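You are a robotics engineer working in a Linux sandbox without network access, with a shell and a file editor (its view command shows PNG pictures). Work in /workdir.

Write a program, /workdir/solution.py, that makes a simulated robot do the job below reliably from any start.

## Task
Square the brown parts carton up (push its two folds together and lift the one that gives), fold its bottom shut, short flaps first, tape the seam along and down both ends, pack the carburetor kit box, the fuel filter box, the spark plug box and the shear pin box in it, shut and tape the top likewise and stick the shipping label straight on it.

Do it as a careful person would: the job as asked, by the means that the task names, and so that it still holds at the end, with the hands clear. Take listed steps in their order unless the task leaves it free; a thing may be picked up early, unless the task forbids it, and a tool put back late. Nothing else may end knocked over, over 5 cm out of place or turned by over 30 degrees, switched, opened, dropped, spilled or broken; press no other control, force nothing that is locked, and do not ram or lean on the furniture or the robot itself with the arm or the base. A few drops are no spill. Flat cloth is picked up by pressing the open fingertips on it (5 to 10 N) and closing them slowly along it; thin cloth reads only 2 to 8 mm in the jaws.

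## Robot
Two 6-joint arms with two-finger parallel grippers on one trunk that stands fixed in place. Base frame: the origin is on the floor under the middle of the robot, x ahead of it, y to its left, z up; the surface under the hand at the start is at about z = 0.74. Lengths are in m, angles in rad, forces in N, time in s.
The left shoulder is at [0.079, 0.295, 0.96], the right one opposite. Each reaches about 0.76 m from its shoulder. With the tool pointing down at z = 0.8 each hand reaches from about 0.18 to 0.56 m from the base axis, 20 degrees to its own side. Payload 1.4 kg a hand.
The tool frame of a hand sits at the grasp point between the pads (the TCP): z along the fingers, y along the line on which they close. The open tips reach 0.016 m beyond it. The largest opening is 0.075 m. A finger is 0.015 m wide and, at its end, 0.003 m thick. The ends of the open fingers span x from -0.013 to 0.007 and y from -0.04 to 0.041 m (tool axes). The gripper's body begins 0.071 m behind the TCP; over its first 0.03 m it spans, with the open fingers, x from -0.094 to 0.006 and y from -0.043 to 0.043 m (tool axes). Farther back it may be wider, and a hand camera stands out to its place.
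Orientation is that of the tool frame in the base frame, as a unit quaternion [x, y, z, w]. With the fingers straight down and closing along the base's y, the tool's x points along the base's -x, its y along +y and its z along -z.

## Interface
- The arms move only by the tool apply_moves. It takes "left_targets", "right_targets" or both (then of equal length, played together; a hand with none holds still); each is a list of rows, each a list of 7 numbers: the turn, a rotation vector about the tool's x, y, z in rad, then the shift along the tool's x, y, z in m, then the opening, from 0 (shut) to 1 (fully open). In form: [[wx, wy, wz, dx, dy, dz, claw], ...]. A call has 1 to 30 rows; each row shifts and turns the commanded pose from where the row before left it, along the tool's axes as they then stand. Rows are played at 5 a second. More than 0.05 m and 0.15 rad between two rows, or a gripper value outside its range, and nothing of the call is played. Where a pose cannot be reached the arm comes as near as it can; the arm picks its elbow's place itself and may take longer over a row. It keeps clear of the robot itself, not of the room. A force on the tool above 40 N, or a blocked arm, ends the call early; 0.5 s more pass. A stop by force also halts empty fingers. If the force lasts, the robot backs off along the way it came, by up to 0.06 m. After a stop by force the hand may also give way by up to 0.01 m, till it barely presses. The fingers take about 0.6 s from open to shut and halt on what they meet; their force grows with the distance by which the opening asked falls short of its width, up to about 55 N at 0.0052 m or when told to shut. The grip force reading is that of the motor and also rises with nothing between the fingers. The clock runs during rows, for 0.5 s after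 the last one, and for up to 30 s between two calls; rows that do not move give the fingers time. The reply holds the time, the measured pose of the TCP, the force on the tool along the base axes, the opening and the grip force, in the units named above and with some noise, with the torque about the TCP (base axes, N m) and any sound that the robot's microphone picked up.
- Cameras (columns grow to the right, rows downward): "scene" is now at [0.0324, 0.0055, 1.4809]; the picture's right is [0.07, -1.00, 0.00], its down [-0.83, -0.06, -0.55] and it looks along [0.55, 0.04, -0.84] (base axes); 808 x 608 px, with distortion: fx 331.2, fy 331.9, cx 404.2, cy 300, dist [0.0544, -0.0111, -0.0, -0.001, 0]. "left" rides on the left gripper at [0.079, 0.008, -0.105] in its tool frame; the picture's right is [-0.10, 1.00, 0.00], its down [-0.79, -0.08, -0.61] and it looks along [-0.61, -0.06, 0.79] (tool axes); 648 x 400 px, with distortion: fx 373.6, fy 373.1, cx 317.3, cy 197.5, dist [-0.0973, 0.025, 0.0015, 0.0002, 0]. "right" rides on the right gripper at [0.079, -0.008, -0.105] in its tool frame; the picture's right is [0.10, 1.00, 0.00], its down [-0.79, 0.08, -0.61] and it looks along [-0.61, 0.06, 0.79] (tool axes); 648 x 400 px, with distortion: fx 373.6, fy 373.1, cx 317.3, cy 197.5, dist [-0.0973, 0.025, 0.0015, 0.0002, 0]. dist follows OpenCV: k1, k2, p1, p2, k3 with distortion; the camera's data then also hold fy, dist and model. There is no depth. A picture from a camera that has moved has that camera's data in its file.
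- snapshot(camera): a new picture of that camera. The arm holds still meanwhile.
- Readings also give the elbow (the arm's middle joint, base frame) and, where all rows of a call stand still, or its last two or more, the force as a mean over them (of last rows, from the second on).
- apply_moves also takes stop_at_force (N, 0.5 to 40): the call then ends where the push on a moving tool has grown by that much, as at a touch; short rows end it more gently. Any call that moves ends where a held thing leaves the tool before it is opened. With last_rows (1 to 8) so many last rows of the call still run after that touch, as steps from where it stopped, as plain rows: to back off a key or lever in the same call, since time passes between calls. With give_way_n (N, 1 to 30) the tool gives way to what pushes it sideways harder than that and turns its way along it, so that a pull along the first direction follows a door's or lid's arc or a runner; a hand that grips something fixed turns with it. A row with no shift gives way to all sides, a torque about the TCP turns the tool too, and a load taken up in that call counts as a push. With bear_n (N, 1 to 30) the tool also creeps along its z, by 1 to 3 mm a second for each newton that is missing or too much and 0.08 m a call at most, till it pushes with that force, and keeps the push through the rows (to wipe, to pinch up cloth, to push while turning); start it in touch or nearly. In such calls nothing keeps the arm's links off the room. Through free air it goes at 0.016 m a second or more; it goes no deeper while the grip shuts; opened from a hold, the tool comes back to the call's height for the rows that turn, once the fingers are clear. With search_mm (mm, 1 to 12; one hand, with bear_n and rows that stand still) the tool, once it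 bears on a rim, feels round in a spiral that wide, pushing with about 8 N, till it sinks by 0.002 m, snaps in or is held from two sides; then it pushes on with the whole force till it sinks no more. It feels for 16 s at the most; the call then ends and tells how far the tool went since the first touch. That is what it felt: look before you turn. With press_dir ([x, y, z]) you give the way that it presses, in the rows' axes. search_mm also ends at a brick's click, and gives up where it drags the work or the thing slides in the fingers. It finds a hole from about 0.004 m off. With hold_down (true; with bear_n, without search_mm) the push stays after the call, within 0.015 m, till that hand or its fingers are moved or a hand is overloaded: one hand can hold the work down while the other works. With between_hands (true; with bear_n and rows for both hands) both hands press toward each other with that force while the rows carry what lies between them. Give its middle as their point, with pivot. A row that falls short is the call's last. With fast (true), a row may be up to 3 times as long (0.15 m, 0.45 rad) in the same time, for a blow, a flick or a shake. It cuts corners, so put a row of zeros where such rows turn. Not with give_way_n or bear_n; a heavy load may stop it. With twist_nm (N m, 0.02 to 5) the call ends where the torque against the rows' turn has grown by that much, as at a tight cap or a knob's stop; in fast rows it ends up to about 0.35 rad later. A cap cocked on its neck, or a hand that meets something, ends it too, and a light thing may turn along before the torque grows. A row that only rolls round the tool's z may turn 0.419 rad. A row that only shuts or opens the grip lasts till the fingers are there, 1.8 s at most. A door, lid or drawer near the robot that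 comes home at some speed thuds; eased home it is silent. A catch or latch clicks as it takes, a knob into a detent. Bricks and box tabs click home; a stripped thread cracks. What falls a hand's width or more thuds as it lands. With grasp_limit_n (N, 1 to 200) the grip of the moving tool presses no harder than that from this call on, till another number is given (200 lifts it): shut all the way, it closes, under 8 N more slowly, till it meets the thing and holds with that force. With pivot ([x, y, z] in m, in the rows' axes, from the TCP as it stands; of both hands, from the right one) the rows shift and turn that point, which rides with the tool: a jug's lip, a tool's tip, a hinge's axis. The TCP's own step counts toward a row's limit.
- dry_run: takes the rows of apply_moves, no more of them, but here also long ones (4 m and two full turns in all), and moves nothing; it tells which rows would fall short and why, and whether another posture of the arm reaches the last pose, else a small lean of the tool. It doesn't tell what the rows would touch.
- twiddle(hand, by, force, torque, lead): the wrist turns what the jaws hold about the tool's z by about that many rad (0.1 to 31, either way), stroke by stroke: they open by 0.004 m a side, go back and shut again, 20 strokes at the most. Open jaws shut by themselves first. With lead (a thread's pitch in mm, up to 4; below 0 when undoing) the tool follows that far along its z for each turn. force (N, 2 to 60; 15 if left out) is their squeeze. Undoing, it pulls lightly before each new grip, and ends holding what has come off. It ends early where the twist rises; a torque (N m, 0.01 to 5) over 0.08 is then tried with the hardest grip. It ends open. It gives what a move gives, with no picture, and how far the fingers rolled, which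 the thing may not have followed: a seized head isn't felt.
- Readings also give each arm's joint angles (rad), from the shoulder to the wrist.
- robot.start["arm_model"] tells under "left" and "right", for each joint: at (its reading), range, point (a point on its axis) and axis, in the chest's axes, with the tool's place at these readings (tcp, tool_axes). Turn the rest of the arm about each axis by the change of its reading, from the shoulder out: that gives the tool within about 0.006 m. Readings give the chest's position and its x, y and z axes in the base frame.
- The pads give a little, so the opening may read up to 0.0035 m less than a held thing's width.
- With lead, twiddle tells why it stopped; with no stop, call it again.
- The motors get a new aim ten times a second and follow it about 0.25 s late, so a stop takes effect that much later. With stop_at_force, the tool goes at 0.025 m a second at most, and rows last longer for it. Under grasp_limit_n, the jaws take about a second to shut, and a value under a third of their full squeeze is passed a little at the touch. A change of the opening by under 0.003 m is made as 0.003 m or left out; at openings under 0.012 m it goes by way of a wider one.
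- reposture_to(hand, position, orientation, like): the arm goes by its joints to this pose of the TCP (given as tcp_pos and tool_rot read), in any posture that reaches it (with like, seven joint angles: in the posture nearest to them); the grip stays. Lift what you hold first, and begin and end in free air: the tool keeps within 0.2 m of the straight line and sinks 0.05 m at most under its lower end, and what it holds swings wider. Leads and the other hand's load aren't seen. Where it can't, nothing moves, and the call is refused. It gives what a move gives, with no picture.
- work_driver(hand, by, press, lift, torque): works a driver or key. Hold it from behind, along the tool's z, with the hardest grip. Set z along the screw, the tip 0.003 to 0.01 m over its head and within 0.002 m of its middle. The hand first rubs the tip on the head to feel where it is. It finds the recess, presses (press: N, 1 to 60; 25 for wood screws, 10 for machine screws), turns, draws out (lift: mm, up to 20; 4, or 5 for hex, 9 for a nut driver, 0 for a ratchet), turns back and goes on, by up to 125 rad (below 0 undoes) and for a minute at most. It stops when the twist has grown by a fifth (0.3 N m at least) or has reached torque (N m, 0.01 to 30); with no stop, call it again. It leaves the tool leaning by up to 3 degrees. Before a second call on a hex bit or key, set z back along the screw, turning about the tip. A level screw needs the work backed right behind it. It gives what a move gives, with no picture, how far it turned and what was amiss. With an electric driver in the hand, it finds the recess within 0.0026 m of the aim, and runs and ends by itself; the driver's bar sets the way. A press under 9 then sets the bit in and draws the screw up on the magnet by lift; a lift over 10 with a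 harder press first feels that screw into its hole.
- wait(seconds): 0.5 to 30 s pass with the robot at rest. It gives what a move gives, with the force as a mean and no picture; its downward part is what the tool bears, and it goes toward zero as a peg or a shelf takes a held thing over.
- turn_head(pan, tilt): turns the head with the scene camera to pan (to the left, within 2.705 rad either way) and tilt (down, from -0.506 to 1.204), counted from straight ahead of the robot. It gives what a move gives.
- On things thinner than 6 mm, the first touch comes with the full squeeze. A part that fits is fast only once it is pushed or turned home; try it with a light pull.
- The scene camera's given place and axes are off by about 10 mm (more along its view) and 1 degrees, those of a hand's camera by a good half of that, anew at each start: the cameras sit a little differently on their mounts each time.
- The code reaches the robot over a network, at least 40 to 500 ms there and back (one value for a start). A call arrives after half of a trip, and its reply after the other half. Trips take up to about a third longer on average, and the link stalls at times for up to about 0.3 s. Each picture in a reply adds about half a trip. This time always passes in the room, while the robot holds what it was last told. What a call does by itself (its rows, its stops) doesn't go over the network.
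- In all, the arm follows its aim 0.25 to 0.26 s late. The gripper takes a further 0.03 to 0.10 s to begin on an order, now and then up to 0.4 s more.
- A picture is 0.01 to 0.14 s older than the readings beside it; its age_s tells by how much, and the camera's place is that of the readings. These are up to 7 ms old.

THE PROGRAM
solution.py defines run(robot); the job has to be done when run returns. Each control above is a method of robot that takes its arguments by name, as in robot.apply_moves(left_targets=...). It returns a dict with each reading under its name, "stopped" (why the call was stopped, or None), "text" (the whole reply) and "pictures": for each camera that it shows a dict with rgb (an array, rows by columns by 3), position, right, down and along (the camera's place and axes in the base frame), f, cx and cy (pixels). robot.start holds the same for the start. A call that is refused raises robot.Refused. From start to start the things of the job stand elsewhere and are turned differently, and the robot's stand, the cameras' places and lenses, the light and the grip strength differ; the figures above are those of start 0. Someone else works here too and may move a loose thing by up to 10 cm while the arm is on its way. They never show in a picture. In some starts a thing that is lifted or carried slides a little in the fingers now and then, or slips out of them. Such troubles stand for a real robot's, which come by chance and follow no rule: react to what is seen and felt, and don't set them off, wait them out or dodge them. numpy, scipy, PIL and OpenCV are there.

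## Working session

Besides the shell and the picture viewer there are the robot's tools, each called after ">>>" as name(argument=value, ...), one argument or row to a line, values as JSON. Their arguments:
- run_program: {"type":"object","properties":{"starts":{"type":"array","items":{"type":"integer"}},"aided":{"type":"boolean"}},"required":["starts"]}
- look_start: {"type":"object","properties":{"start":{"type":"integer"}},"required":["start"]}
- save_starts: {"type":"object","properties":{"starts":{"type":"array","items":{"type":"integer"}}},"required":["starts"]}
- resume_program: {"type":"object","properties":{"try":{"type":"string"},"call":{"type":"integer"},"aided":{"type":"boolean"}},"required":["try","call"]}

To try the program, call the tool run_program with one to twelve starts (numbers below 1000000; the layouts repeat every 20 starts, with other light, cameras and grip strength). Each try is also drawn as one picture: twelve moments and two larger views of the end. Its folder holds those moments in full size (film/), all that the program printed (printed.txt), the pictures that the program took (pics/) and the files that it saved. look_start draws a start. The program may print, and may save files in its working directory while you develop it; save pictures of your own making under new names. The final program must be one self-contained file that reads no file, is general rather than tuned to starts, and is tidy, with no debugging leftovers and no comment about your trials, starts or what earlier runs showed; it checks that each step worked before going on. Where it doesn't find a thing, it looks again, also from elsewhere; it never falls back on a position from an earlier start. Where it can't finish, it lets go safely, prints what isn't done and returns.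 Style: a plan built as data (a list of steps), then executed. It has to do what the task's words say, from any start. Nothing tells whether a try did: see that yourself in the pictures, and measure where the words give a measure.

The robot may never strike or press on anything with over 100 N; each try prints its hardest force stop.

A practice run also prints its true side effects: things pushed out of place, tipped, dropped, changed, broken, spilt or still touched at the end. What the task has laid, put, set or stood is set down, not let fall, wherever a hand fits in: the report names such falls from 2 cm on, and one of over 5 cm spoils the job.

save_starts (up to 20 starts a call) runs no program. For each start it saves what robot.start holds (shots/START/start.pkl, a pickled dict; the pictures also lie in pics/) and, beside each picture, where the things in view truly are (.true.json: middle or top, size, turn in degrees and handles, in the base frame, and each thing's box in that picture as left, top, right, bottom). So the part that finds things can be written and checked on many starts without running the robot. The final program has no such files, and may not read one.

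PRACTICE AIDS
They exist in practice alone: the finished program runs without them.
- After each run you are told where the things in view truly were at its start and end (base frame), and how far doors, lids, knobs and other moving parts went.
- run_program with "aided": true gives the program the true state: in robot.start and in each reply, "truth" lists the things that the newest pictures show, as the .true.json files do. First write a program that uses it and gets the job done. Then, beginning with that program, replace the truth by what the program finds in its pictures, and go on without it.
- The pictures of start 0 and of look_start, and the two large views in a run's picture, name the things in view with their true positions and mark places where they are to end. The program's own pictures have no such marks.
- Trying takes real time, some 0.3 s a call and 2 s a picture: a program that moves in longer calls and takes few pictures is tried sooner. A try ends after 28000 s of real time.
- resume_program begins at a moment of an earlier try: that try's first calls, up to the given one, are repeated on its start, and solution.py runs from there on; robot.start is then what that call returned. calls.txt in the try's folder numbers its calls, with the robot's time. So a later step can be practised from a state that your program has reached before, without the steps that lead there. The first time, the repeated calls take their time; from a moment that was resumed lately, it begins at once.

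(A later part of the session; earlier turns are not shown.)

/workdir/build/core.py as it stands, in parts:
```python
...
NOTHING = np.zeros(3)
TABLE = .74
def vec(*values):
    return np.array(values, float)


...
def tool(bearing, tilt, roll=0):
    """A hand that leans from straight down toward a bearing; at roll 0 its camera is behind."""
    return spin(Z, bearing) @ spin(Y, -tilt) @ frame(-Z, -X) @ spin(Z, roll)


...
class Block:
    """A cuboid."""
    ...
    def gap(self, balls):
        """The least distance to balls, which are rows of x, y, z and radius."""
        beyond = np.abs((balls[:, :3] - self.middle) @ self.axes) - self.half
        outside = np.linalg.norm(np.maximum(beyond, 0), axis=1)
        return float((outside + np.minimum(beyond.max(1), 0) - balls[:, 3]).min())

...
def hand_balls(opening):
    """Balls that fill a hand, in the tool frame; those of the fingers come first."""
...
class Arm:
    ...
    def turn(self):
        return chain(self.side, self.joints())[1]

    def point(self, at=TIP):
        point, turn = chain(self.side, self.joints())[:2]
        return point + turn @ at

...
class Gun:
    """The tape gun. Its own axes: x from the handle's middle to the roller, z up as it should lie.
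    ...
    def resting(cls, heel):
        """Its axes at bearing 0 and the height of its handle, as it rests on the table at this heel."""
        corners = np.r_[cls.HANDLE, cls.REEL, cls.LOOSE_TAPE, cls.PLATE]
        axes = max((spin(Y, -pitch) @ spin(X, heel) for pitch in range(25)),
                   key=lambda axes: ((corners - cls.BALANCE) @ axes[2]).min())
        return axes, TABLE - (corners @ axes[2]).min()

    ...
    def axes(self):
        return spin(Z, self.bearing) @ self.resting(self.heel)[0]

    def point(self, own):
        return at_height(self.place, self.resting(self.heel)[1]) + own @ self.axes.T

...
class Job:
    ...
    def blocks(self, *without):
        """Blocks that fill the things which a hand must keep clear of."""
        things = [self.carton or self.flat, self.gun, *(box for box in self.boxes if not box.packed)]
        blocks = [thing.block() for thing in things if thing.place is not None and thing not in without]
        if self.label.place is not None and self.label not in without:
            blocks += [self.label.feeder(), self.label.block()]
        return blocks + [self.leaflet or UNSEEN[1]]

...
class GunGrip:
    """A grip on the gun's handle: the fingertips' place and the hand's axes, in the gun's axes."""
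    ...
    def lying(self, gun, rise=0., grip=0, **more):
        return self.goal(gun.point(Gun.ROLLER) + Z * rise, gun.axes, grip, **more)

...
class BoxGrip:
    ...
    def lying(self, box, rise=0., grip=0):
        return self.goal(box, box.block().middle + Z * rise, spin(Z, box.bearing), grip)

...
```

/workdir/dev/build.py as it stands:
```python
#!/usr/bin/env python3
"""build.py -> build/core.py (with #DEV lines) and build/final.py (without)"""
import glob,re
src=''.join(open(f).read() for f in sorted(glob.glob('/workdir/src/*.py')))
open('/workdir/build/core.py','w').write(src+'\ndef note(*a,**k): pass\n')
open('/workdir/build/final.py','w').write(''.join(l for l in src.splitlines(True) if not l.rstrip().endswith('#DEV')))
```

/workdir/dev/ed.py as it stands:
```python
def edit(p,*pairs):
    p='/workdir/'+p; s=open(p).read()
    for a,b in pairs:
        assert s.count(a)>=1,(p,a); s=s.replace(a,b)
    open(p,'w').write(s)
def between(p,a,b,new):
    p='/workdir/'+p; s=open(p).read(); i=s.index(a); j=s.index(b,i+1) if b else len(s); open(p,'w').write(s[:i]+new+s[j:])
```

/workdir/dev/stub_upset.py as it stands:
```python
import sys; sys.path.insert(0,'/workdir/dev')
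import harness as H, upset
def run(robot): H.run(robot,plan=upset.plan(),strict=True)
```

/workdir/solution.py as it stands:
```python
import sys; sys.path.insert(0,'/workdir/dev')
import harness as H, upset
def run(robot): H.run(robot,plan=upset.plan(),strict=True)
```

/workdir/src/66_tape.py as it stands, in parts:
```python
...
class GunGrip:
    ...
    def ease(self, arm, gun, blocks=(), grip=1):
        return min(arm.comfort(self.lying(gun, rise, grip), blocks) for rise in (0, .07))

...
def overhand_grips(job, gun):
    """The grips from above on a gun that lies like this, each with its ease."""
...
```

```bash
cd /workdir && cat src/20_arm.py && cat src/40_body.py
```

```text
# ---------------------------------------------------------------------------------------------
# The arms
# ---------------------------------------------------------------------------------------------

LOW = vec(-2.583, -1.536, .3, -1.536, .035, -2.059)
HIGH = vec(3.019, 2.059, 3.054, 1.536, 3.107, 2.059)
SPARE = vec(.1, .1, .25, .1, .1, .1)    # of the joints' ranges, on the way through free air
STIFFNESS = vec(80, 80, 80, 10, 10, 10)      # N m / rad, of the motors
FLEX = vec(.001, .0012, .0003, .013, .009, .013)   # rad / N m, behind the motors
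MOST_YIELD = .088       # a hand that stays much farther behind its command counts as blocked
FLANGE = np.array([[0., 0, 1], [0, 1, 0], [-1, 0, 0]])
WIDEST = .075
TIP = vec(0, 0, .016)
FINGER_BALLS = 14
BASE_PLATE = Block(vec(0, 0, .835), np.eye(3), vec(.16, .44, .015))


def chain(side, q):
    """The TCP, the tool's axes, and a point on and the axis of each joint (side 1 is left)."""
    axes = (-side * Z, Y, Y, Y, side * Z, -side * X)
    zeros = (0, 0, math.pi / 2, 0, math.pi / 2, 0)
    links = ((.02, 0, 0), (0, 0, .264), (.245, 0, .06), (.074, 0, 0), (0, 0, 0), (.1663, 0, -.044))
    point, turn, points, hinges = vec(.06, side * .3, .96), np.eye(3), [], []
    for angle, axis, zero, link in zip(q, axes, zeros, links):
        points.append(point)
        hinges.append(turn @ axis)
        turn = turn @ from_rotvec(axis * (angle - zero))
        point = point + turn @ link
    return point, turn @ FLANGE, np.array(points), np.array(hinges)


def solve_joints(side, point, turn):
    """The joints for a pose, regardless of their ranges. Beyond its reach the arm is stretched."""
    wrist = point - turn @ vec(.044, 0, .1663) - vec(.06, side * .3, .96)
    swing = math.atan2(wrist[1], wrist[0])
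    hand = from_rotvec(-swing * Z) @ turn @ FLANGE.T
    sway, pitch = math.asin(np.clip(hand[1, 0], -1, 1)), math.atan2(-hand[2, 0], hand[0, 0])
    rest = from_rotvec(-sway * Z) @ from_rotvec(-pitch * Y) @ hand
    out = math.hypot(wrist[0], wrist[1]) - .02 - .074 * math.cos(pitch)
    up = wrist[2] + .074 * math.sin(pitch)
    upper, fore = .264, math.hypot(.245, .06)
    span = (out ** 2 + up ** 2 - upper ** 2 - fore ** 2) / (2 * upper * fore)
    bend = math.acos(np.clip(span, -1, 1))
    shoulder = math.atan2(out, up) - math.atan2(fore * math.sin(bend), upper + fore * math.cos(bend))
    elbow = bend + math.atan2(.06, .245)
    nod = nearest(pitch - shoulder - elbow + math.pi / 2, 0, 2 * math.pi)
    return vec(-side * swing, shoulder, elbow - max(0, span - 1), nod, math.pi / 2 + side * sway,
               -side * math.atan2(rest[2, 1], rest[1, 1]))


def leeway(q):
    """How far the joints are from the ends of their ranges."""
    return float(min((q - LOW).min(), (HIGH - q).min()))


def weight_torque(side, q):
    """What the arm's own weight exerts on each joint."""
    point, turn, joints, hinges = chain(side, q)
    masses = ((1., (joints[1] + joints[2]) / 2), (.9, (joints[2] + joints[3]) / 2),
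              (.4, (joints[3] + joints[4]) / 2), (.35, joints[4]), (.55, point - turn @ vec(.04, 0, .09)))
    torque = np.zeros(6)
    for n, (mass, middle) in enumerate(masses, 2):
        torque[:n] += (np.cross(middle - joints[:n], -9.81 * mass * Z) * hinges[:n]).sum(1)
    return torque


def hand_balls(opening):
    """Balls that fill a hand, in the tool frame; those of the fingers come first."""
    finger = ((0, .003, .009, .007), (-.008, .005, -.006, .011), (-.004, .007, -.026, .011),
              (-.026, .008, -.026, .014), (-.008, .011, -.05, .015), (-.04, .011, -.048, .016),
              (-.076, .012, -.055, .017))
    balls = [(x, s * (opening / 2 + y), z, r) for x, y, z, r in finger for s in (-1, 1)]
    balls += [(x, y, -.086, .024) for x in (-.072, -.016) for y in (-.022, .022)]
    balls += [(-.044, 0, -.115, .032), (-.044, 0, -.155, .032), (.02, 0, -.108, .011),
              (.055, 0, -.12, .011), (.088, 0, -.12, .019)]
    return np.array(balls)


def arm_balls(side, q, opening, load=None):
    """Balls that fill an arm and its load. The last seven are the upper arm."""
    point, turn, joints, hinges = chain(side, q)
    hand = np.r_[hand_balls(opening), load.balls] if load else hand_balls(opening)
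    motor = side * hinges[4]
    crook = joints[2] - np.cross(hinges[2], unit(joints[3] - joints[2])) * .055
    return np.r_[np.c_[point + hand[:, :3] @ turn.T, hand[:, 3]],
                 ball_row(joints[4], joints[4] + motor * .055, .032, 3),
                 ball_row(joints[3], joints[4] + motor * .04, .032, 3),
                 ball_row(joints[3], crook, .036, 8), ball_row(joints[2], joints[1], .042, 7)]


def body_gap(balls):
    """How much nearer an arm may come to the robot's base plate, the arms' feet and the head's mast."""
    lower = balls[:-7]
    feet = np.c_[lower[:, 0] - .06, np.abs(lower[:, 1]) - .3, np.maximum(lower[:, 2] - .96, 0)]
    return min(BASE_PLATE.gap(lower) - .011, (np.linalg.norm(feet, axis=1) - lower[:, 3]).min() - .068,
               (np.hypot(balls[:, 0] + .04, balls[:, 1]) - balls[:, 3]).min() - .036)


@dataclass
class Load:
    """What a hand holds, in the tool frame: balls that fill it, its weight and where that acts."""
    balls: np.ndarray
    weight: float = 0.
    balance: np.ndarray = field(default_factory=TIP.copy)


@dataclass
class Goal:
    """The tool's point `at` is to rest at `place` and exert `push` there, bearing its load or not."""
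    place: np.ndarray
    turn: np.ndarray
    grip: float = None
    push: np.ndarray = field(default_factory=NOTHING.copy)
    at: np.ndarray = field(default_factory=TIP.copy)
    bearing_load: bool = True

    def joints(self, side):
        return solve_joints(side, self.place - self.turn @ self.at, self.turn)

    def shifted(self, step, **changes):
        return replace(self, place=self.place + step, **changes)


class Arm:
    """One arm: its readings, its commanded pose, and how both differ from where it truly is."""

    def __init__(self, name, side):
        self.name, self.side = name, side
        self.offset, self.flex = np.zeros(6), FLEX.copy()
        self.reading = self.opening = self.aim = None
        self.grip = 1.
        self.aim_known = True
        self.load = None
        self.put_back = None   # a function that sets down what the hand holds

    def read(self, reply):
        self.reading = np.delete(reply[self.name + '_joint angles'], 2)
        self.opening = reply[self.name + '_opening']

    def relax(self, reply):
        """Take the measured pose as the commanded one, as the robot does at a stop."""
        self.aim = (np.array(reply[self.name + '_tcp_pos']),
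                    Rotation.from_quat(reply[self.name + '_tool_rot']).as_matrix())

    def aim_joints(self):
        return solve_joints(self.side, *self.aim)

    def torque(self):
        return STIFFNESS * (self.aim_joints() - self.reading)

    def joints(self):
        return self.reading + self.offset + self.flex * (weight_torque(self.side, self.reading) - self.torque())

    def turn(self):
        return chain(self.side, self.joints())[1]

    def point(self, at=TIP):
        point, turn = chain(self.side, self.joints())[:2]
        return point + turn @ at

    def here(self, at=TIP, **changes):
        return Goal(self.point(at), self.turn(), at=at, **changes)

    def balls(self, q=None):
        return arm_balls(self.side, self.joints() if q is None else q, self.opening, self.load)

    def comfort(self, goal, blocks=()):
        """The least of the joints' leeway at a goal and ten times the arm's clearance there."""
        q, opening = goal.joints(self.side), WIDEST * (self.grip if goal.grip is None else goal.grip)
        balls, asked = arm_balls(self.side, q, opening), self.asked(q, goal)
        above = (balls[FINGER_BALLS:, 2] - balls[FINGER_BALLS:, 3]).min() - TABLE
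        beside = body_gap(arm_balls(self.side, asked, opening)) + .012
        return min(leeway(q), leeway(asked) + .1, 10 * min(above, beside, *(block.gap(balls) for block in blocks)))

    def ease(self, goal, wanted=.2):
        """The goal, with the hand leaned outward as far as it takes to give the joints some leeway."""
        if leeway(goal.joints(self.side)) >= wanted:
            return goal
        outward = tool(heading(goal.place - vec(.06, self.side * .3, 0)), 70)[:, 2]
        axis = unit(np.cross(goal.turn[:, 2], outward))
        leaned = [replace(goal, turn=spin(axis, angle) @ goal.turn) for angle in range(0, 42, 2)]
        return max(leaned, key=lambda each: min(wanted, leeway(each.joints(self.side))))

    def asked(self, q, goal=None):
        """The joints to ask for, so that the soft arm rests at q with its load and exerts a goal's force."""
        point, turn, joints, hinges = chain(self.side, q)
        torque = np.cross(hinges, goal.place - joints) @ goal.push if goal else np.zeros(6)
        if self.load and (not goal or goal.bearing_load):
            torque += np.cross(hinges, point + turn @ self.load.balance - joints) @ Z * self.load.weight
        if torque.any():
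            torque = torque / max(1, size(chain(self.side, q + torque / STIFFNESS)[0] - point) / MOST_YIELD)
        return q - self.offset - self.flex * (weight_torque(self.side, q) - torque) + torque / STIFFNESS

    def command(self, goal):
        """The joints to ask for a goal, within what the robot allows."""
        q = self.ease(goal, .04).joints(self.side)
        if leeway(q) < -.15:
            raise Trouble(f'the {self.name} hand cannot reach there')
        q = self.asked(q, goal)
        if goal.push.any() and size(goal.place - self.point(goal.at)) < .025:
            lead = size(chain(self.side, q)[0] - chain(self.side, self.reading)[0])
            q = self.reading + (q - self.reading) / max(1, lead / (MOST_YIELD + .004))
        return np.clip(q, LOW + .005, HIGH - .005)


# ---------------------------------------------------------------------------------------------
# Moving and looking
# ---------------------------------------------------------------------------------------------

class Body:
    """The robot, commanded in true places."""

    def __init__(self, robot):
        self.robot = robot
        self.left, self.right = self.arms = Arm('left', 1), Arm('right', -1)
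        self.errors = {side: Calibration.USUAL[part] for side, part in Calibration.PART.items()}
        self.casts = {side: np.ones(3) for side in self.errors}
        self.sounds = []
        for arm in self.arms:
            arm.read(robot.start)
            arm.relax(robot.start)

    def call(self, name, **arguments):
        try:
            reply = getattr(self.robot, name)(**arguments)
        except self.robot.Refused as refusal:
            raise Trouble(f'the robot refused a move ({refusal})') from refusal
        if 'left_tcp_pos' in reply:
            for arm in self.arms:
                arm.read(reply)
        self.sounds += re.findall('rip|snap', ' '.join(re.findall('heard.*', reply['text'])))
        return reply

    def other(self, arm):
        return self.right if arm is self.left else self.left

    def wait(self, seconds):
        self.call('wait', seconds=seconds)

    def calibrate(self, errors):
        self.errors = errors
        for arm in self.arms:
            arm.offset, arm.flex = errors[arm.side][6:12], errors[arm.side][12:18]

    def look(self, arm=None):
        """A picture from the head, or from a hand."""
        camera = arm.name if arm else 'scene'
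        view = View(self.call('snapshot', camera=camera)['pictures'][camera], arm)
        view.place, view.axes = view.pose(self.errors[view.side])
        view.cast = self.casts[view.side]
        balls = {each: arm_balls(each.side, each.joints(), each.opening) for each in self.arms}
        view.robot = np.concatenate([balls[each][:FINGER_BALLS if each is arm else None] for each in self.arms])
        return view

    def play(self, tracks, **options):
        """Send {arm: [(TCP, axes, grip), ...]} as rows."""
        count = max(map(len, tracks.values()))
        tracks = {arm: [(*arm.aim, arm.grip), *track, *track[-1:] * (count - len(track))]
                  for arm, track in tracks.items()}
        for start in range(0, count, 30):
            parts = {arm: track[start:start + 31] for arm, track in tracks.items()}
            rows = {arm.name + '_targets': as_rows(part) for arm, part in parts.items()}
            reply = self.call('apply_moves', **rows, **options)
            shortfalls = re.findall(r'(left|right) hand out of reach.*row (\d+).*short by ([\d.]+) m', reply['text'])
            for arm, part in parts.items():
                row = min((int(row) for _, row, _ in shortfalls), default=len(part) - 1)
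                (old_point, old_turn, _), (point, turn, arm.grip) = part[row - 1:row + 1]
                short = sum(float(short) for name, _, short in shortfalls if name == arm.name)
                share = max(0, 1 - short / max(1e-6, size(point - old_point)))
                arm.aim = old_point + (point - old_point) * share, blend(old_turn, turn, share)
                if reply['stopped']:
                    arm.relax(reply)
                if reply['stopped'] or shortfalls:
                    arm.aim_known = False
            if reply['stopped']:
                raise Trouble(f'a move ended early ({reply["stopped"]})')
            if shortfalls and any(size(track[-1][0] - arm.aim[0]) > .015 for arm, track in tracks.items()):
                raise Trouble(f'the {shortfalls[0][0]} hand falls short of its goal')
            if shortfalls:
                break

    def reset_aim(self, arm):
        """In free air, give a hand its commanded pose anew, as it is only roughly known after a stop."""
        if not arm.aim_known:
            self.call('reposture_to', hand=arm.name, position=arm.aim[0].tolist(),
                      orientation=Rotation.from_matrix(arm.aim[1]).as_quat().tolist(),
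                      like=np.insert(arm.aim_joints(), 2, 0).tolist())
            arm.aim_known = True

    def move(self, goals, step=.03, swing=.12, **options):
        """Take the hands along straight lines through {arm: [goal, ...]}, in step with each other."""
        tracks = {arm: [(*arm.aim, arm.grip)] for arm in goals}
        for k in range(max(map(len, goals.values()))):
            ends, rows = {}, 1
            for arm, track in tracks.items():
                goal = goals[arm][min(k, len(goals[arm]) - 1)]
                point, turn = chain(arm.side, arm.command(goal))[:2]
                ends[arm] = point, turn, track[-1][2] if goal.grip is None else goal.grip
                rows = max(rows, math.ceil(size(point - track[-1][0]) / step),
                           math.ceil(size(to_rotvec(track[-1][1].T @ turn)) / swing))
            for arm, (point, turn, grip) in ends.items():
                old_point, old_turn, _ = tracks[arm][-1]
                tracks[arm] += [(old_point + (point - old_point) * share, blend(old_turn, turn, share), grip)
                                for share in np.arange(1, rows + 1) / rows]
        self.play({arm: track[1:] for arm, track in tracks.items()}, **options)

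    def go(self, arm, *goals, **options):
        self.move({arm: list(goals)}, **options)

    def set_grip(self, arm, grip, **options):
        self.play({arm: [(*arm.aim, grip)] * 3}, **options)

    def release(self, arm, grip):
        arm.load = arm.put_back = None
        self.set_grip(arm, grip)

    def travel(self, arm, goal, blocks=(), step=.04):
        """Take a hand through free air to a goal, by its joints and clear of everything."""
        end = arm.command(arm.ease(goal))
        grip = arm.grip if goal.grip is None else goal.grip
        route = find_route(arm, arm.aim_joints(), end, self.other(arm).balls(), blocks)
        track = []
        for a, b in zip(route, route[1:]):
            for rows in range(1, 200):
                poses = [chain(arm.side, q)[:2] for q in np.linspace(a, b, rows + 1)]
                if all(size(p[0] - q[0]) < step and np.trace(p[1].T @ q[1]) > 1 + 2 * math.cos(3.5 * step)
                       for p, q in zip(poses, poses[1:])):
                    break
            track += [(*pose, grip) for pose in poses[1:]]
        self.play({arm: track})

    def creep(self, arm, *goals):
        """Go from goal to goal and make up for the joints' friction; returns what that adds."""
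        trim = NOTHING
        for goal in goals:
            self.go(arm, goal.shifted(trim), step=.01)
            miss = goal.place - arm.point(goal.at)
            trim = (trim + .5 * miss).clip(-.012, .012)
            note('miss', miss)  #DEV
        return trim


def as_rows(track):
    return [[*map(float, to_rotvec(old_turn.T @ turn)), *map(float, (point - old_point) @ old_turn), float(grip)]
            for (old_point, old_turn, _), (point, turn, grip) in zip(track, track[1:])]


def clearance(balls, other, blocks):
    """How far an arm is from the table, the robot, the other arm and the blocks."""
    return min((balls[:, 2] - balls[:, 3]).min() - TABLE, body_gap(balls) + .015, ball_gap(balls, other) - .015,
               *(block.gap(balls) for block in blocks), 1)


def find_route(arm, start, end, other, blocks):
    """Joints to ask for, from start to end, so that the arm keeps clear, or as clear as at the two ends."""
    def room(q):
        return clearance(arm.balls(2 * q - arm.asked(q)), other, blocks)

    ends = [(q, room(q)) for q in (start, end)]

    def shortfall(route):
        worst = 0
        for a, b in zip(route, route[1:]):
            for q in np.linspace(a, b, 3 + int(np.abs(b - a).max() / .08))[1:]:
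                needed = min(.03, *(gap + .08 * max(0, np.abs(q - near).max() - .1) - .003 for near, gap in ends))
                worst = max(worst, needed - room(q))
                if worst > best[0]:
                    return worst
        return worst

    def lifted(q, rise):
        point, turn = chain(arm.side, q)[:2]
        return np.clip(solve_joints(arm.side, point + Z * rise, turn), LOW + SPARE, HIGH - SPARE)

    routes = [[start, end]]
    for rise in (.05, .1, .16, .23):
        routes += [[start, lifted((start + end) / 2, rise), end], [start, lifted(start, rise), end],
                   [start, lifted(end, rise), end], [start, lifted(start, rise), lifted(end, rise), end]]
    chance = np.random.default_rng(0)
    for _ in range(60):
        via = np.clip(lifted((start + end) / 2, .12) + chance.normal(0, .35, 6), LOW + SPARE, HIGH - SPARE)
        routes.append([start, lifted(start, .07), via, lifted(end, .07), end])
    best = (.02, None)
    for route in routes:
        best = min(best, (shortfall(route), route), key=lambda pair: pair[0])
        if best[0] <= 0:
            break
    if best[1] is None:
        raise Trouble(f'the {arm.name} hand finds no free way')
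    return best[1]
```

```bash
cd /workdir && cat src/60_job.py && sed -n 1,153p src/10_geometry.py
```

```text
# ---------------------------------------------------------------------------------------------
# The scene
# ---------------------------------------------------------------------------------------------

PARK = {side: Goal(vec(.26, side * .5, 1.03), tool(side * 30, 25), 1) for side in (1, -1)}
SURVEY = [(.24, -.26, .92, 80, 65, 95), (.48, -.28, .97, 50, 15, -50), (.41, -.12, .94, 10, 60, -110),
          (.38, -.36, .94, 10, 70, -20), (.37, -.17, .92, 10, 70, 15), (.28, .10, .91, 15, 70, 55),
          (.42, -.04, .95, -35, 70, -60), (.49, -.01, 1.04, 85, 60, 85)]
LOOKOUTS = [(0, 1.), (-.5, 1.15), (.5, 1.15), (-.9, 1.15), (.9, 1.15)]      # the head's pan and tilt
UNSEEN = [upright(vec(.55, 0), 0, .6, 1.4, .09), upright(vec(.75, 0), 0, .3, 1.4, .4)]
POSES = {'working': (vec(.41, -.04, TABLE), -26), 'turning': (vec(.42, 0, TABLE), 0),
         'labelling': (vec(.44, .04, TABLE), 10)}


class Job:
    """What is known about the things on the table."""

    def __init__(self, body):
        self.body = body
        self.flat, self.carton = FlatCarton(), None
        self.gun, self.label, self.boxes = Gun(), Label(), boxes()
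        self.gun_home = self.gun_sighted = None     # the gun's own place, as the hand and as the head saw it
        self.gun_spot = self.label_grip = self.leaflet = self.table = self.view = None
        self.poses = POSES          # the carton's places and bearings
        self.clutter = False        # the brown pixels of the leaflet, as the head sees it
        self.flaps_begun = False    # after a failed attempt, the short flaps are creased one by one
        self.doubted = NOTHING      # where a thing last seemed to have been moved from

    def blocks(self, *without):
        """Blocks that fill the things which a hand must keep clear of."""
        things = [self.carton or self.flat, self.gun, *(box for box in self.boxes if not box.packed)]
        blocks = [thing.block() for thing in things if thing.place is not None and thing not in without]
        if self.label.place is not None and self.label not in without:
            blocks += [self.label.feeder(), self.label.block()]
        return blocks + [self.leaflet or UNSEEN[1]]

    def travel(self, arm, goal, *without):
        self.body.travel(arm, goal, self.blocks(*without))

    def park(self, *arms):
        for arm in arms or self.body.arms:
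            if size(arm.point() - PARK[arm.side].place) > .02:
                holds_label = arm is self.body.right and self.label_grip
                self.travel(arm, replace(PARK[arm.side], grip=0 if holds_label else 1))
            self.body.reset_aim(arm)

    def find(self, *things):
        """Find things with the head's camera; if need be, to the sides and past a stretched arm."""
        body, missing = self.body, list(things)
        for attempt, (pan, tilt) in enumerate(LOOKOUTS):
            if attempt:
                body.call('turn_head', pan=pan, tilt=tilt)
            if abs(pan) > .5:
                arm = body.left if pan > 0 else body.right
                self.travel(arm, Goal(vec(.57, 0, 1.14), tool(-arm.side * 30, 85)))
            view = self.view = body.look()
            if abs(pan) > .5:
                self.park(arm)
            for thing in list(missing):
                fit = thing.find(view, [self.gun.block()] if thing in self.boxes and self.gun.place is not None else [])
                note('find', thing.name, fit and (thing.place, float(thing.bearing), round(fit.quality * 100), round(fit.seen * 100)))  #DEV
                if fit:
                    missing.remove(thing)
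            if not missing:
                break
        if attempt:
            body.call('turn_head', pan=0, tilt=1.)
        if missing:
            raise Trouble(f'the {missing[0].name} is not to be seen')

    def confirm(self, thing):
        """Look past the waiting hands whether a thing that was just found still shows where it did."""
        views = self.view, self.body.look()
        near = covered(views[1], [thing.block().grown(.06)]) & ~hidden(views[0]) & ~hidden(views[1])
        before, now = map(thing.evidence, views)
        changed = sum((near & (a > .5) & ~binary_dilation(b > -.5, iterations=3)).sum()
                      for a, b in ((before, now), (now, before)))
        note('confirm', thing.name, int(changed))  #DEV
        if changed > 350:
            self.doubt(thing)

    def doubt(self, thing):
        """A thing seems to have been moved. If it was just found again where it seemed so before, it was not."""
        if size(thing.place - self.doubted) > .005:
            self.doubted = thing.place
            raise Trouble(f'the {thing.name} is not where it was')

    def see_carton(self, flaps=None, blocks=()):
        """Find the standing carton, whose flaps should be at these angles and which the blocks partly hide."""
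        carton = self.carton
        if flaps is not None:
            carton.flaps = np.array(flaps, float)
        self.view = self.body.look()
        fit = carton.find(self.view, blocks if self.body.right.load else [self.gun.block(), *blocks], self.clutter)
        note('carton', carton.place[:2], float(carton.bearing), float(carton.shear), carton.flaps, round(fit.quality * 100), DEV.carton_error(carton))  #DEV
        if fit.quality < .85:
            raise Trouble('the carton does not stand as it should')
        return carton


def fitted_poses(table, label, right):
    """The carton's poses, moved sideways till it is well on the table and the gun and hand clear the label's feeder."""
    def shifted(name, room, turn=0):
        place, bearing = POSES[name]
        poses = [(place + Y * shift, bearing + turn * shift) for shift in np.arange(-.04, .061, .01)]
        return max(poses, key=lambda pose: min(.03, room(*pose)) - .05 * size(pose[0] - place)
                   + min(.03, table.inset(upright(*pose, .25, .16, 0).corners())))

    def gun_room(place, bearing):
        zones = upright(place, bearing, .24, .17, .1), upright(place + level(bearing) * .13, bearing, .1, .07, .1)
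        return min(zone.floor_gap(label.feeder()) for zone in zones)

    def hand_room(height, pitch, place, bearing):
        hand = arm_balls(right.side, palm(right, at_height(place, height), bearing, pitch).joints(right.side), WIDEST)
        return min(label.feeder().gap(hand), label.block().gap(hand)) - .005

    return {'working': shifted('working', gun_room, 80), 'turning': shifted('turning', partial(hand_room, .8, -17)),
            'labelling': shifted('labelling', partial(hand_room, .82, 16))}


def survey(job):
    """Look round with all cameras, calibrate them and the arms, and find everything."""
    body, views = job.body, []
    for arm in body.arms:
        body.travel(arm, PARK[arm.side], UNSEEN)
    for pan, tilt in ((.4, .9), (-.4, .9), (0, .7), (0, 1.)):
        body.call('turn_head', pan=pan, tilt=tilt)
        views.append(body.look())
    for arm in body.arms:
        for x, y, z, bearing, tilt, roll in SURVEY:
            flip = -arm.side
            body.travel(arm, Goal(vec(x, flip * y, z), tool(flip * bearing, tilt, flip * roll)), UNSEEN)
            body.wait(.5)
            views.append(body.look(arm))
        body.travel(arm, PARK[arm.side], UNSEEN)
    calibration = Calibration(views)
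    body.calibrate(calibration.result())
    for view in views:
        view.place, view.axes = view.pose(body.errors[view.side])
    body.casts[0] = colour_cast([view for view in views if not view.side])
    job.leaflet = find_leaflet(calibration.points[calibration.sure_marks()])
    job.find(job.gun, job.flat, job.label, *job.boxes)
    things = [block.grown(.01) for block in job.blocks()[:-1]]
    for arm in body.arms:
        body.casts[arm.side] = colour_cast([view for view in views if view.side == arm.side], things)
    view, flat = body.look(), job.flat.block()
    brown = (tinted(view, BROWN) > 0) & ~hidden(view, [flat.grown(.015)])
    job.table = find_table(view, things)
    note('table', job.table.middle - job.table.axes[:, 0] * .375, heading(job.table.axes[:, 0]))  #DEV
    job.poses = fitted_poses(job.table, job.label, body.right)
    job.clutter = binary_dilation(brown & hidden(view, [job.leaflet or UNSEEN[1]]))


"""Square a flat carton, shut and tape its bottom, pack four boxes, shut and tape its top, label it.

The job is the list PLAN at the end of this file. Lengths are in m, forces in N and angles in
degrees, except for joint angles, which are in rad. All places are in the robot's base frame.
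"""
import math
import re
from collections import Counter
from dataclasses import astuple, dataclass, field, replace
from functools import cache, partial
from itertools import product

import cv2
import numpy as np
from scipy.linalg import block_diag
from scipy.ndimage import binary_dilation, binary_erosion, binary_fill_holes, binary_opening
from scipy.optimize import minimize
from scipy.spatial.transform import Rotation


class Trouble(Exception):
    """A step did not go as it should."""


# ---------------------------------------------------------------------------------------------
# Geometry
# ---------------------------------------------------------------------------------------------

X, Y, Z = np.eye(3)
NOTHING = np.zeros(3)
TABLE = .74


def vec(*values):
    return np.array(values, float)


def size(v):
    return float(np.linalg.norm(v))


def unit(v):
    return v / size(v)


def sin(angle):
    return math.sin(math.radians(angle))


def cos(angle):
    return math.cos(math.radians(angle))


def atan(y, x):
    return math.degrees(math.atan2(y, x))


def heading(v):
    return atan(v[1], v[0])


def level(angle):
    """The level direction with this heading."""
    return vec(cos(angle), sin(angle), 0)


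def nearest(angle, target, period=360):
    """The angle that is equivalent to this one and nearest to the target."""
    return (angle - target + period / 2) % period - period / 2 + target


def at_height(point, z):
    return vec(point[0], point[1], z)


def from_rotvec(w):
    return cv2.Rodrigues(np.asarray(w, float))[0]


def to_rotvec(matrix):
    return Rotation.from_matrix(matrix).as_rotvec()


def spin(axis, angle):
    return from_rotvec(axis * math.radians(angle))


def blend(first, second, share):
    """The orientation part way from the first to the second."""
    return first @ from_rotvec(to_rotvec(first.T @ second) * share)


def frame(z, x):
    """Axes with this z, and with x as near to the given one as it can be."""
    z = unit(z)
    x = unit(x - z * (x @ z))
    return np.c_[x, np.cross(z, x), z]


def tool(bearing, tilt, roll=0):
    """A hand that leans from straight down toward a bearing; at roll 0 its camera is behind."""
    return spin(Z, bearing) @ spin(Y, -tilt) @ frame(-Z, -X) @ spin(Z, roll)


def tool_along(value, table):
    """The hand for a value between those of a table {value: (bearing, tilt, roll)}."""
    return tool(*[np.interp(value, list(table), column) for column in zip(*table.values())])


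@dataclass
class Block:
    """A cuboid."""
    middle: np.ndarray
    axes: np.ndarray
    half: np.ndarray

    def corners(self):
        signs = np.array([(i, j, k) for i in (-1, 1) for j in (-1, 1) for k in (-1, 1)])
        return self.middle + (signs * self.half) @ self.axes.T

    def grown(self, margin):
        return replace(self, half=self.half + margin)

    def gap(self, balls):
        """The least distance to balls, which are rows of x, y, z and radius."""
        beyond = np.abs((balls[:, :3] - self.middle) @ self.axes) - self.half
        outside = np.linalg.norm(np.maximum(beyond, 0), axis=1)
        return float((outside + np.minimum(beyond.max(1), 0) - balls[:, 3]).min())

    def inset(self, points):
        """How far points lie within the outline of an upright block, as seen from above."""
        return float((self.half - np.abs((points - self.middle) @ self.axes))[..., :2].min())

    def floor_gap(self, other):
        """The distance between the outlines of two upright blocks, as seen from above."""
        a, b = self.corners(), other.corners()
        sides = np.c_[self.axes[:, :2], other.axes[:, :2]]
        a, b = a @ sides, b @ sides
        return float(np.maximum(a.min(0) - b.max(0), b.min(0) - a.max(0)).max())


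def upright(place, bearing, length, width, height, foot=TABLE):
    return Block(at_height(place, foot + height / 2), spin(Z, bearing), vec(length, width, height) / 2)


def ball_row(start, end, radius, count):
    return np.c_[np.linspace(start, end, count), np.full(count, radius)]


def ball_gap(a, b):
    return float((np.linalg.norm(a[:, None, :3] - b[None, :, :3], axis=2) - a[:, None, 3] - b[:, 3]).min())
```

```bash
cd /workdir && cp keep/final_119.py solution.py && cat > dev/t_over.py <<'EOF'
import core as C, numpy as np
from core import *
for heel in (0,-90,90,180):
    gun=Gun(vec(.4,-.3,TABLE),0,heel)
    la=Gun.resting(heel)[0].T
    print('heel',heel,'pitch',round(np.degrees(np.arcsin(gun.axes[2,0]))),'handle h',round(gun.point(NOTHING)[2]-TABLE,3))
    head=Block(gun.point(vec(.112,.025,0)),gun.axes,vec(.067,.05,.032))
    for tx in (0,.01,.02):
        tip=tx*X-la[:,2]*min(.022,gun.point(tx*X)[2]-TABLE-.006)
        row=[]
        for way in ((-20,0),(0,0),(20,0),(40,0),(55,0),(-25,180),(-10,180),(10,180),(25,180),(40,180)):
            hold=GunGrip(tip,la@tool(0,*way)); g=hold.lying(gun)
            b=hand_balls(.026); tcp=g.place-g.turn@g.at
            balls=np.c_[tcp+b[:,:3]@g.turn.T,b[:,3]]
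            row.append((way,round(1000*head.gap(balls)),round(1000*((balls[2:,2]-balls[2:,3]).min()-TABLE))))
        print(' ',tx,' '.join(f'{w[0]}/{w[1]}:{a},{b}' for w,a,b in row))
EOF
dev/py dev/t_over.py
```

```text
heel 0 pitch 0 handle h 0.029
  0 -20/0:-30,14 0/0:-5,18 20/0:19,19 40/0:38,18 55/0:44,-6 -25/180:11,19 -10/180:28,19 10/180:39,16 25/180:41,13 40/180:42,-4
  0.01 -20/0:-30,14 0/0:-6,18 20/0:11,19 40/0:28,18 55/0:34,-6 -25/180:2,19 -10/180:19,19 10/180:29,16 25/180:31,13 40/180:32,-4
  0.02 -20/0:-30,14 0/0:-15,18 20/0:1,19 40/0:18,18 55/0:24,-6 -25/180:-5,19 -10/180:10,19 10/180:19,16 25/180:21,13 40/180:22,-4
heel -90 pitch 20 handle h 0.033
  0 -20/0:-34,18 0/0:-22,22 20/0:6,24 40/0:29,22 55/0:41,-2 -25/180:-31,24 -10/180:9,23 10/180:38,20 25/180:46,17 40/180:48,0
  0.01 -20/0:-34,22 0/0:-22,26 20/0:2,27 40/0:19,26 55/0:31,2 -25/180:-31,27 -10/180:8,27 10/180:28,24 25/180:36,20 40/180:38,3
  0.02 -20/0:-34,25 0/0:-22,29 20/0:-7,30 40/0:9,29 55/0:22,5 -25/180:-27,30 -10/180:2,30 10/180:18,27 25/180:26,24 40/180:28,7
heel 90 pitch 6 handle h 0.02
  0 -20/0:-34,13 0/0:-24,17 20/0:-18,18 40/0:9,17 55/0:35,-7 -25/180:-36,18 -10/180:-1,18 10/180:34,15 25/180:42,12 40/180:43,-5
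  0.01 -20/0:-34,13 0/0:-24,17 20/0:-19,18 40/0:1,17 55/0:26,-7 -25/180:-37,18 -10/180:-2,18 10/180:30,15 25/180:32,12 40/180:33,-5
  0.02 -20/0:-34,13 0/0:-24,17 20/0:-20,18 40/0:-6,17 55/0:16,-7 -25/180:-34,18 -10/180:-6,18 10/180:20,15 25/180:22,12 40/180:24,-5
heel 180 pitch 0 handle h 0.025
  0 -20/0:-27,13 0/0:-2,17 20/0:21,18 40/0:38,17 55/0:44,-7 -25/180:12,18 -10/180:29,18 10/180:39,15 25/180:41,12 40/180:42,-5
  0.01 -20/0:-27,13 0/0:-5,17 20/0:11,18 40/0:28,17 55/0:34,-7 -25/180:4,18 -10/180:20,18 10/180:29,15 25/180:31,12 40/180:32,-5
  0.02 -20/0:-28,13 0/0:-15,17 20/0:1,18 40/0:18,17 55/0:24,-7 -25/180:-2,18 -10/180:11,18 10/180:19,15 25/180:21,12 40/180:22,-5
```

```bash
cd /workdir && cat > /tmp/e.py <<'EOF'
from ed import *
between('src/66_tape.py','def overhand_grips','def righting','''def overhand_grips(job, gun):
    """The grips from above that keep the fingers off the head of a gun that lies like this, each with its ease."""
    level_axes = Gun.resting(gun.heel)[0].T
    tip = .005 * X - level_axes[:, 2] * min(.022, gun.point(NOTHING)[2] - TABLE - .006)
    ways = (42, 0), (5, 180), (20, 180), (32, 180), *([] if gun.heel % 180 else [(20, 0)])
    holds = [GunGrip(tip, level_axes @ tool(0, *way)) for way in ways]
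    return [(min(.2, hold.ease(job.body.right, gun, job.blocks(job.gun))), hold) for hold in holds]


''')
EOF
dev/py /tmp/e.py; grep -n "def overhand_grips" -A12 src/66_tape.py; python3 dev/build.py; cat runs/121_start*/marks.txt; ls -d runs/12*; cat dev/harness.py | head -120
```

```text
120:def overhand_grips(job, gun):
121-    """The grips from above that keep the fingers off the head of a gun that lies like this, each with its ease."""
122-    level_axes = Gun.resting(gun.heel)[0].T
123-    tip = .005 * X - level_axes[:, 2] * min(.022, gun.point(NOTHING)[2] - TABLE - .006)
124-    ways = (42, 0), (5, 180), (20, 180), (32, 180), *([] if gun.heel % 180 else [(20, 0)])
125-    holds = [GunGrip(tip, level_axes @ tool(0, *way)) for way in ways]
126-    return [(min(.2, hold.ease(job.body.right, gun, job.blocks(job.gun))), hold) for hold in holds]
127-
128-
129-def righting(job):
130-    """A grip on the fallen gun, and a pose from which it sinks onto the side that is next toward the right one."""
131-    right, blocks, holds = job.body.right, job.blocks(job.gun), overhand_grips(job, job.gun)
132-    heel, settled = RIGHTING[job.gun.heel]
ck01_63.pkl 114.9 0.257 0.4993 1.0473 0.2583 -0.5003 1.0465
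ck02_81.pkl 144.6 0.2567 0.4992 1.0473 0.2508 -0.5104 1.0448
ck03_100.pkl 178.8 0.2564 0.4991 1.0475 0.253 -0.5093 1.0464
ck01_63.pkl 108.7 0.2585 0.5003 1.0444 0.2585 -0.4979 1.0468
ck02_81.pkl 136.3 0.2583 0.5002 1.0443 0.2406 -0.4963 1.0395
ck03_100.pkl 169.9 0.2581 0.5001 1.0443 0.2408 -0.4964 1.043
runs/120_start148
runs/120_start153
runs/121_start148
runs/121_start153
"""dev runner: logs every call, saves views with truth, checkpoints before each step"""
import sys,os,pickle,time,traceback,glob,shutil
import numpy as np, cv2
np.set_printoptions(precision=3,suppress=True,linewidth=200)
sys.path.insert(0,'/workdir/build')
import core as C
I=lambda v:','.join(str(int(round(x))) for x in v)
class S: grain=0; n=0; truth={}; fresh={}; f=None; job=None; step=''; raw=[]; t=0
def log(*a): print(*a,file=S.f,flush=True)
def fmt(x):
    if isinstance(x,(tuple,list)): return '('+' '.join(map(fmt,x))+')'
    if isinstance(x,np.ndarray): return '['+(I(x.ravel()*1e3) if abs(x).max()<1.3 else ','.join(f'{v:.1f}' for v in x.ravel()))+']'
    if isinstance(x,float): return f'{x*1e3:.0f}m' if abs(x)<1 else f'{x:.1f}'
    return str(x)
def note(*a): log('    '+' '.join(map(fmt,a)))
def cstr(T):
    out=[]
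    for n,t in T.items():
        if n=='carton':
            c=np.array(t['centre'])
            if 'carton back wall' in T: c=(c+T['carton back wall']['centre'])/2
            out.append(f"C[{I(c*1e3)}]y{t['yaw']:.0f}t{t['tilt']}")
        elif 'now' in t and abs(t['now'])>1.5 and 'back wall' not in n and 'right wall' not in n: out.append(f"{''.join(w[0] for w in n.split()[1:])}{t['now']:.0f}")
    return ' '.join(sorted(out))
def take(r):
    if r.get('truth') is not None:
        S.fresh={t['name'].replace('brown parts ',''):t for t in r['truth']}; S.truth.update(S.fresh)
    S.t=r.get('t',S.t)
def true_carton(c,T=None):
    T=T or S.truth; f=np.array(T['carton']['centre']); m=(f+T['carton back wall']['centre'])/2
    c.place=C.at_height(m,.74)
    if c.quarters!=1: c.bearing=float(C.nearest(T['carton']['yaw'],-25,180))
    c.shear=T['carton left wall']['now']-90
    names=['right bottom','left bottom','front bottom','back bottom'] if c.quarters==0 else ['left top','right top','front top','back top']
    c.flaps=np.array([T[f'carton {n} flap']['now'] for n in names],float)
    return c
S.true_carton=true_carton
def carton_error(c):
    try: t=true_carton(C.replace(c)); return 'err',(c.place-t.place)[:2],round(c.bearing-t.bearing),'true',I(t.flaps)
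    except Exception: return '?'
S.carton_error=carton_error
def gun_pose(arm,hold):
    t=S.fresh.get('red tape gun')
    if not t: return None
    h=np.array(t['handles'][0]); d=np.array(t['centre'])-h; G=arm.turn()@hold.turn.T
    w=C.unit(G[:,2]-C.unit(d)*(G[:,2]@C.unit(d))); Gt=C.frame(w,d)@C.frame(C.Z,C.vec(.0937,.0177,0)).T
    return h+Gt@C.Gun.ROLLER,G
def gun_error(arm,hold):
    p=gun_pose(arm,hold); return p and (p[0]-arm.point(hold.own(C.Gun.ROLLER)))@p[1]
def true_roller(run):
    p=gun_pose(run.body.right,run.grip); c=true_carton(C.replace(run.carton))
    return p and (p[0]-c.point(0,0,0))@C.spin(C.Z,c.bearing)
S.gun_error,S.true_roller=gun_error,true_roller
def box_error(b):
    t=S.truth[b.name]; return (b.place-t['centre'])[:2],round(C.nearest(b.bearing-t['yaw'],0,180))
def box_in_hand(a,b):
    t=S.truth[b.name]; return (np.array(t['centre'])-a.point())@a.turn(),'tilt',t.get('tilt'),'z',t['centre'][2],'' if b.name in S.fresh else 'stale'
def packed(job):
    c=true_carton(C.replace(job.carton)); out=[]
    for b in job.boxes:
        t=S.truth[b.name]
        if b.packed: out.append(f"{b.name[:2]} {I((np.array(t['centre'])-c.place)@C.spin(C.Z,c.bearing)*1e3-C.Z*(7.4+500*b.measures[2]))} y{C.nearest(t['yaw']-c.bearing,0,180):.0f} t{t.get('tilt')}"+('' if b.name in S.fresh else '?'))
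    return '; '.join(out)
S.box_error,S.box_in_hand,S.packed=box_error,box_in_hand,packed
def label(job):
    t=S.truth['shipping label']; c=true_carton(C.replace(job.carton))
    return 'true',(np.array(t['centre'])-c.point(0,0,0))@C.spin(C.Z,c.bearing),round(C.nearest(t['yaw']+90-c.bearing,0,180)),t.get('tilt'),'' if 'shipping label' in S.fresh else 'stale'
S.label=label
def auto(robot):
    """the checkpoint that a resumed run starts from"""
    r=robot.start; start=os.getcwd().rsplit('_',1)[1]; best=None
    if 't' in r and r['t']<.01: return None
    for f in glob.glob(f'/workdir/runs/*_{start}/marks.txt'):
        for l in open(f):
            ck,*v=l.split(); v=np.array(v,float); d=abs(v[0]-r['t'])*.002+np.abs(v[1:]-np.r_[r['left_tcp_pos'],r['right_tcp_pos']]).sum()
            if best is None or d<=best[0]: best=d,os.path.dirname(f)+'/'+ck
    return best[1]
def gaps(body,a):
    j=S.job; b=a.balls(); out=[]
    if j is None or any(x.place is None for x in (j.label,j.gun,*j.boxes)): return
    things={'leaflet':j.leaflet}
    if 'label' not in S.step or 'turn' in S.step: things.update(feeder=j.label.feeder(),label=j.label.block())
    if 'gun' not in S.step and 'tape' not in S.step: things['gun']=j.gun.block()
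    if 'box' not in S.step: things.update({x.name[:4]:x.block() for x in j.boxes if not x.packed})
    g={n:x.gap(b) for n,x in things.items() if x is not None}
    g['body']=C.body_gap(C.arm_balls(a.side,C.solve_joints(a.side,*a.aim),a.opening))+.004; g['LR']=C.ball_gap(b,body.other(a).balls())
    out=[f'{n}{v*1e3:.0f}' for n,v in g.items() if v<.008]
    if out: log('    GAP',a.name[0],*out)
def patch():
    call,look=C.Body.call,C.Body.look
    def mycall(s,name,**kw):
        S.n+=1; r=call(s,name,**kw); take(r)
        if name=='snapshot':
            if S.grain:
                p=r['pictures'][kw['camera']]; g=np.random.default_rng(S.n); n=cv2.GaussianBlur(g.normal(size=p['rgb'].shape).astype(np.float32),(0,0),.6)
                p['rgb']=np.clip(p['rgb']*.8+n/n.std()*S.grain+g.normal(size=n.shape[:2]+(1,)),0,255).round().astype(np.uint8)
            return r
        arms=[a for a in s.arms if a.name+'_targets' in kw]
        std=('t:','left_','right_','chest','head pan','left joints allow','right joints allow','stops so far','stopped in')
        extra=' / '.join(l for l in r['text'].split('\n') if not l.startswith(std))
        def aim(a):
            p,R=a.aim
            for row in kw[a.name+'_targets']: p,R=p+R@row[3:6],R@C.from_rotvec(row[:3])
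            return p,R
        old={a:a.aim for a in arms}
        for a in arms: a.aim=aim(a)
        log(f'#{S.n}',*([name] if not arms else []),*[f"{a.name[0].upper()} {I(a.point()*1e3)} e{I((np.array(r[a.name+'_tcp_pos'])-a.aim[0])*1e3)} o{a.opening*1e3:.0f}" for a in arms],(r['stopped'] or '')[:90],extra[:160],'|',cstr(S.fresh))
        for a in arms: gaps(s,a)
        for a in arms: a.aim=old[a]
        return r
    def mylook(s,arm=None,*a,**k):
        v=look(s,arm,*a,**k); name=arm.name if arm else 'scene'; log(f'#{S.n} look {name} |',cstr(S.fresh))
        v.n=S.n; d=dict(v.__dict__); d['rgb']=cv2.imencode('.png',v.rgb)[1]
        pickle.dump(dict(view=d,truth=dict(S.fresh),all=dict(S.truth),step=S.step,errors=s.errors),open(f'v{S.n:03d}_{name}.pkl','wb'))
        return v
    C.Body.call,C.Body.look,C.note=mycall,mylook,note; C.DEV=S
def load_view(f):
    d=pickle.load(open(f,'rb')); v=C.View.__new__(C.View); v.cast=np.ones(3); v.__dict__.update(d['view']); v.hsv=None; v.rgb=cv2.imdecode(v.rgb,1); v.truth=d['truth']; v.all=d['all']; v.step=d['step']; v.errors=d['errors']; return v
def trouble(e):
    log('TROUBLE',S.k,repr(e)[:230]); log('  @',' < '.join(f'{f.name}:{f.lineno}' for f in traceback.extract_tb(e.__traceback__)[::-1][:5]))
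```

```bash
cd /workdir && cp dev/stub_upset.py solution.py && sed -n 120,175p dev/harness.py
```

```text
    log('TROUBLE',S.k,repr(e)[:230]); log('  @',' < '.join(f'{f.name}:{f.lineno}' for f in traceback.extract_tb(e.__traceback__)[::-1][:5]))
    try: S.job.body.look()
    except Exception: pass
    if S.strict: raise RuntimeError('stop at trouble')
S.trouble=trouble
def run(robot,resume=None,stop=None,plan=None,after=None,strict=False,first=None):
    """resume: checkpoint file; stop: index of the first step that is not run"""
    C.print=lambda *a:log('  print:',' '.join(a)[:120])
    S.f=open('log.txt','a'); patch(); take(robot.start); k=0; S.strict=strict
    if plan: C.PLAN=plan
    shutil.copy('/workdir/build/core.py','core_used.py')
    resume=resume or auto(robot)
    if resume:
        job,k,S.n,T=pickle.load(open(resume,'rb')); S.truth={**T,**S.truth}; job.body.robot=robot
        for n,x in vars(C.Job(job.body)).items(): vars(job).setdefault(n,x)
        for a in job.body.arms:
            for n,x in vars(C.Arm(a.name,a.side)).items(): vars(a).setdefault(n,x)
            if isinstance(a.load,np.ndarray): a.load=C.TAPING_GRIP.load()
        if not hasattr(job.body,'casts'):
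            import glob,os
            vs=[load_view(f) for f in sorted(glob.glob(os.path.dirname(resume)+'/v*.pkl'))[:20]]; job.body.casts={s:C.colour_cast([v for v in vs if v.side==s]) if any(v.side==s for v in vs) else np.ones(3) for s in (0,1,-1)}
        old=[a.point() for a in job.body.arms]
        if 'left_tcp_pos' in robot.start:
            for a in job.body.arms: a.read(robot.start)
        log('resumed',resume,S.n,[I((a.point()-p)*1e3) for a,p in zip(job.body.arms,old)],'|',cstr(S.fresh))
    else: job=C.Job(C.Body(robot))
    if first is not None: k=first
    S.job=job; t0=time.time(); end='done'; troubles=C.Counter(); fresh=True
    while True:
        if not fresh: r=job.body.call('wait',seconds=.5); print(f'ck{k:02d}_{S.n}.pkl',r['t'],*r['left_tcp_pos'],*r['right_tcp_pos'],file=open('marks.txt','a'))
        fresh=False; job.view=None; job.body.robot=None; pickle.dump((job,k,S.n,S.truth),open(f'ck{k:02d}_{S.n}.pkl','wb')); job.body.robot=robot
        if k==len(C.PLAN) or (stop is not None and k>=stop): break
        S.k=k; S.step=C.PLAN[k].what; log(f'== {k} {S.step} (call {S.n}, t {S.t:.0f})')
        try: k=C.carry_out(job,k,troubles)
        except Exception as e:
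            end=f'FAIL {k} {e!r}'; log(end); log('  @',' < '.join(f'{f.name}:{f.lineno}' for f in traceback.extract_tb(e.__traceback__)[::-1][:5])); break
        if k is None: end=f'FAIL {S.k}'; break
    try:
        if after and end=='done': after(job)
    except Exception as e: end=f'FAIL after: {e!r}'; log(end); log('  @',' < '.join(f'{f.name}:{f.lineno}' for f in traceback.extract_tb(e.__traceback__)[::-1][:5]))
    try: job.body.look(); job.body.call('turn_head',pan=2.6,tilt=-.5)
    except Exception: pass
    if job.carton and end=='done' and k>21:
        c=true_carton(C.replace(job.carton)); low=[n for n in (b.name for b in job.boxes) if S.truth[n]['centre'][2]-500e-3*S.truth[n]['size'][2]<.744]
        if low: end+=f' BUT ON TABLE {low}'
    log('END',end,f't {S.t:.0f} real {time.time()-t0:.0f}')
```

>>> resume_program(
  try="121_start148",
  call=100,
  aided=true,
)

```text
start 148: the program ran to its end; ended at 208 s after 19 calls; force stops 0; side effects: parcel gun is still touched; picture: runs/122_start148/film.png
truly, at the start (base frame, m): brown parts carton middle [0.43, 0.015, 0.742], turned -90.0 degrees; carburetor kit box middle [0.516, 0.378, 0.757], turned -5.0 degrees; brown parts carton inside top [0.383, 0.015, 0.818], turned -90.0 degrees; fuel filter box middle [0.53, 0.284, 0.761], turned -42.0 degrees; spark plug box middle [0.313, 0.286, 0.753], turned 172.0 degrees; shear pin box middle [0.327, 0.404, 0.755], turned -26.0 degrees; shipping label middle [0.6, -0.305, 0.815], turned -90.0 degrees; brown parts carton front bottom flap middle [0.339, 0.015, 0.742], turned to 0.0 degrees (shut 90.0, open 0.0); brown parts carton left bottom flap middle [0.343, 0.045, 0.748], turned to 0.0 degrees (shut 90.0, open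 0.0); brown parts carton back bottom flap middle [0.339, -0.135, 0.751], turned to 0.0 degrees (shut 90.0, open 0.0); brown parts carton left wall middle [0.43, 0.045, 0.748], turned to 2.0 degrees (shut 90.0, open 0.0); brown parts carton back wall middle [0.43, -0.135, 0.751], turned to 178.0 degrees (shut 90.0, open 0.0); brown parts carton left top flap middle [0.517, 0.045, 0.748], turned to 0.0 degrees (shut 90.0, open 0.0); brown parts carton front top flap middle [0.521, 0.015, 0.742], turned to 0.0 degrees (shut 90.0, open 0.0); brown parts carton back top flap middle [0.521, -0.135, 0.751], turned to 0.0 degrees (shut 90.0, open 0.0)
truly, at the end (base frame, m): brown parts carton middle [0.43, 0.015, 0.742], turned -90.0 degrees; carburetor kit box middle [0.516, 0.378, 0.757], turned -5.0 degrees; fuel filter box middle [0.53, 0.284, 0.761], turned -42.0 degrees; spark plug box middle [0.313, 0.286, 0.753], turned 172.0 degrees; shear pin box middle [0.327, 0.404, 0.755], turned -26.0 degrees; red tape gun middle [0.326, -0.622, 0.774], turned -70.0 degrees; brown parts carton back wall middle [0.43, -0.135, 0.751], turned to 178.0 degrees (shut 90.0, open 0.0)
truly, parts that move: brown parts carton front bottom flap turns from 90 (shut) to 0 (open) degrees: 0 at the start, 0 to 0 on the way, 0 at the end; brown parts carton left bottom flap turns from 90 (shut) to 0 (open) degrees: 0 at the start, 0 to 0 on the way, 0 at the end; brown parts carton back bottom flap turns from 90 (shut) to 0 (open) degrees: 0 at the start, 0 to 0 on the way, 0 at the end; brown parts carton left wall turns from 90 (shut) to 0 (open) degrees: 2 at the start, 2 to 2 on the way, 2 at the end; brown parts carton back wall turns from 90 (shut) to 0 (open) degrees: 178 at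 the start, 178 to 178 on the way, 178 at the end; brown parts carton left top flap turns from 90 (shut) to 0 (open) degrees: 0 at the start, 0 to 0 on the way, 0 at the end; brown parts carton front top flap turns from 90 (shut) to 0 (open) degrees: 0 at the start, 0 to 0 on the way, 0 at the end; brown parts carton back top flap turns from 90 (shut) to 0 (open) degrees: 0 at the start, 0 to 0 on the way, 0 at the end
```

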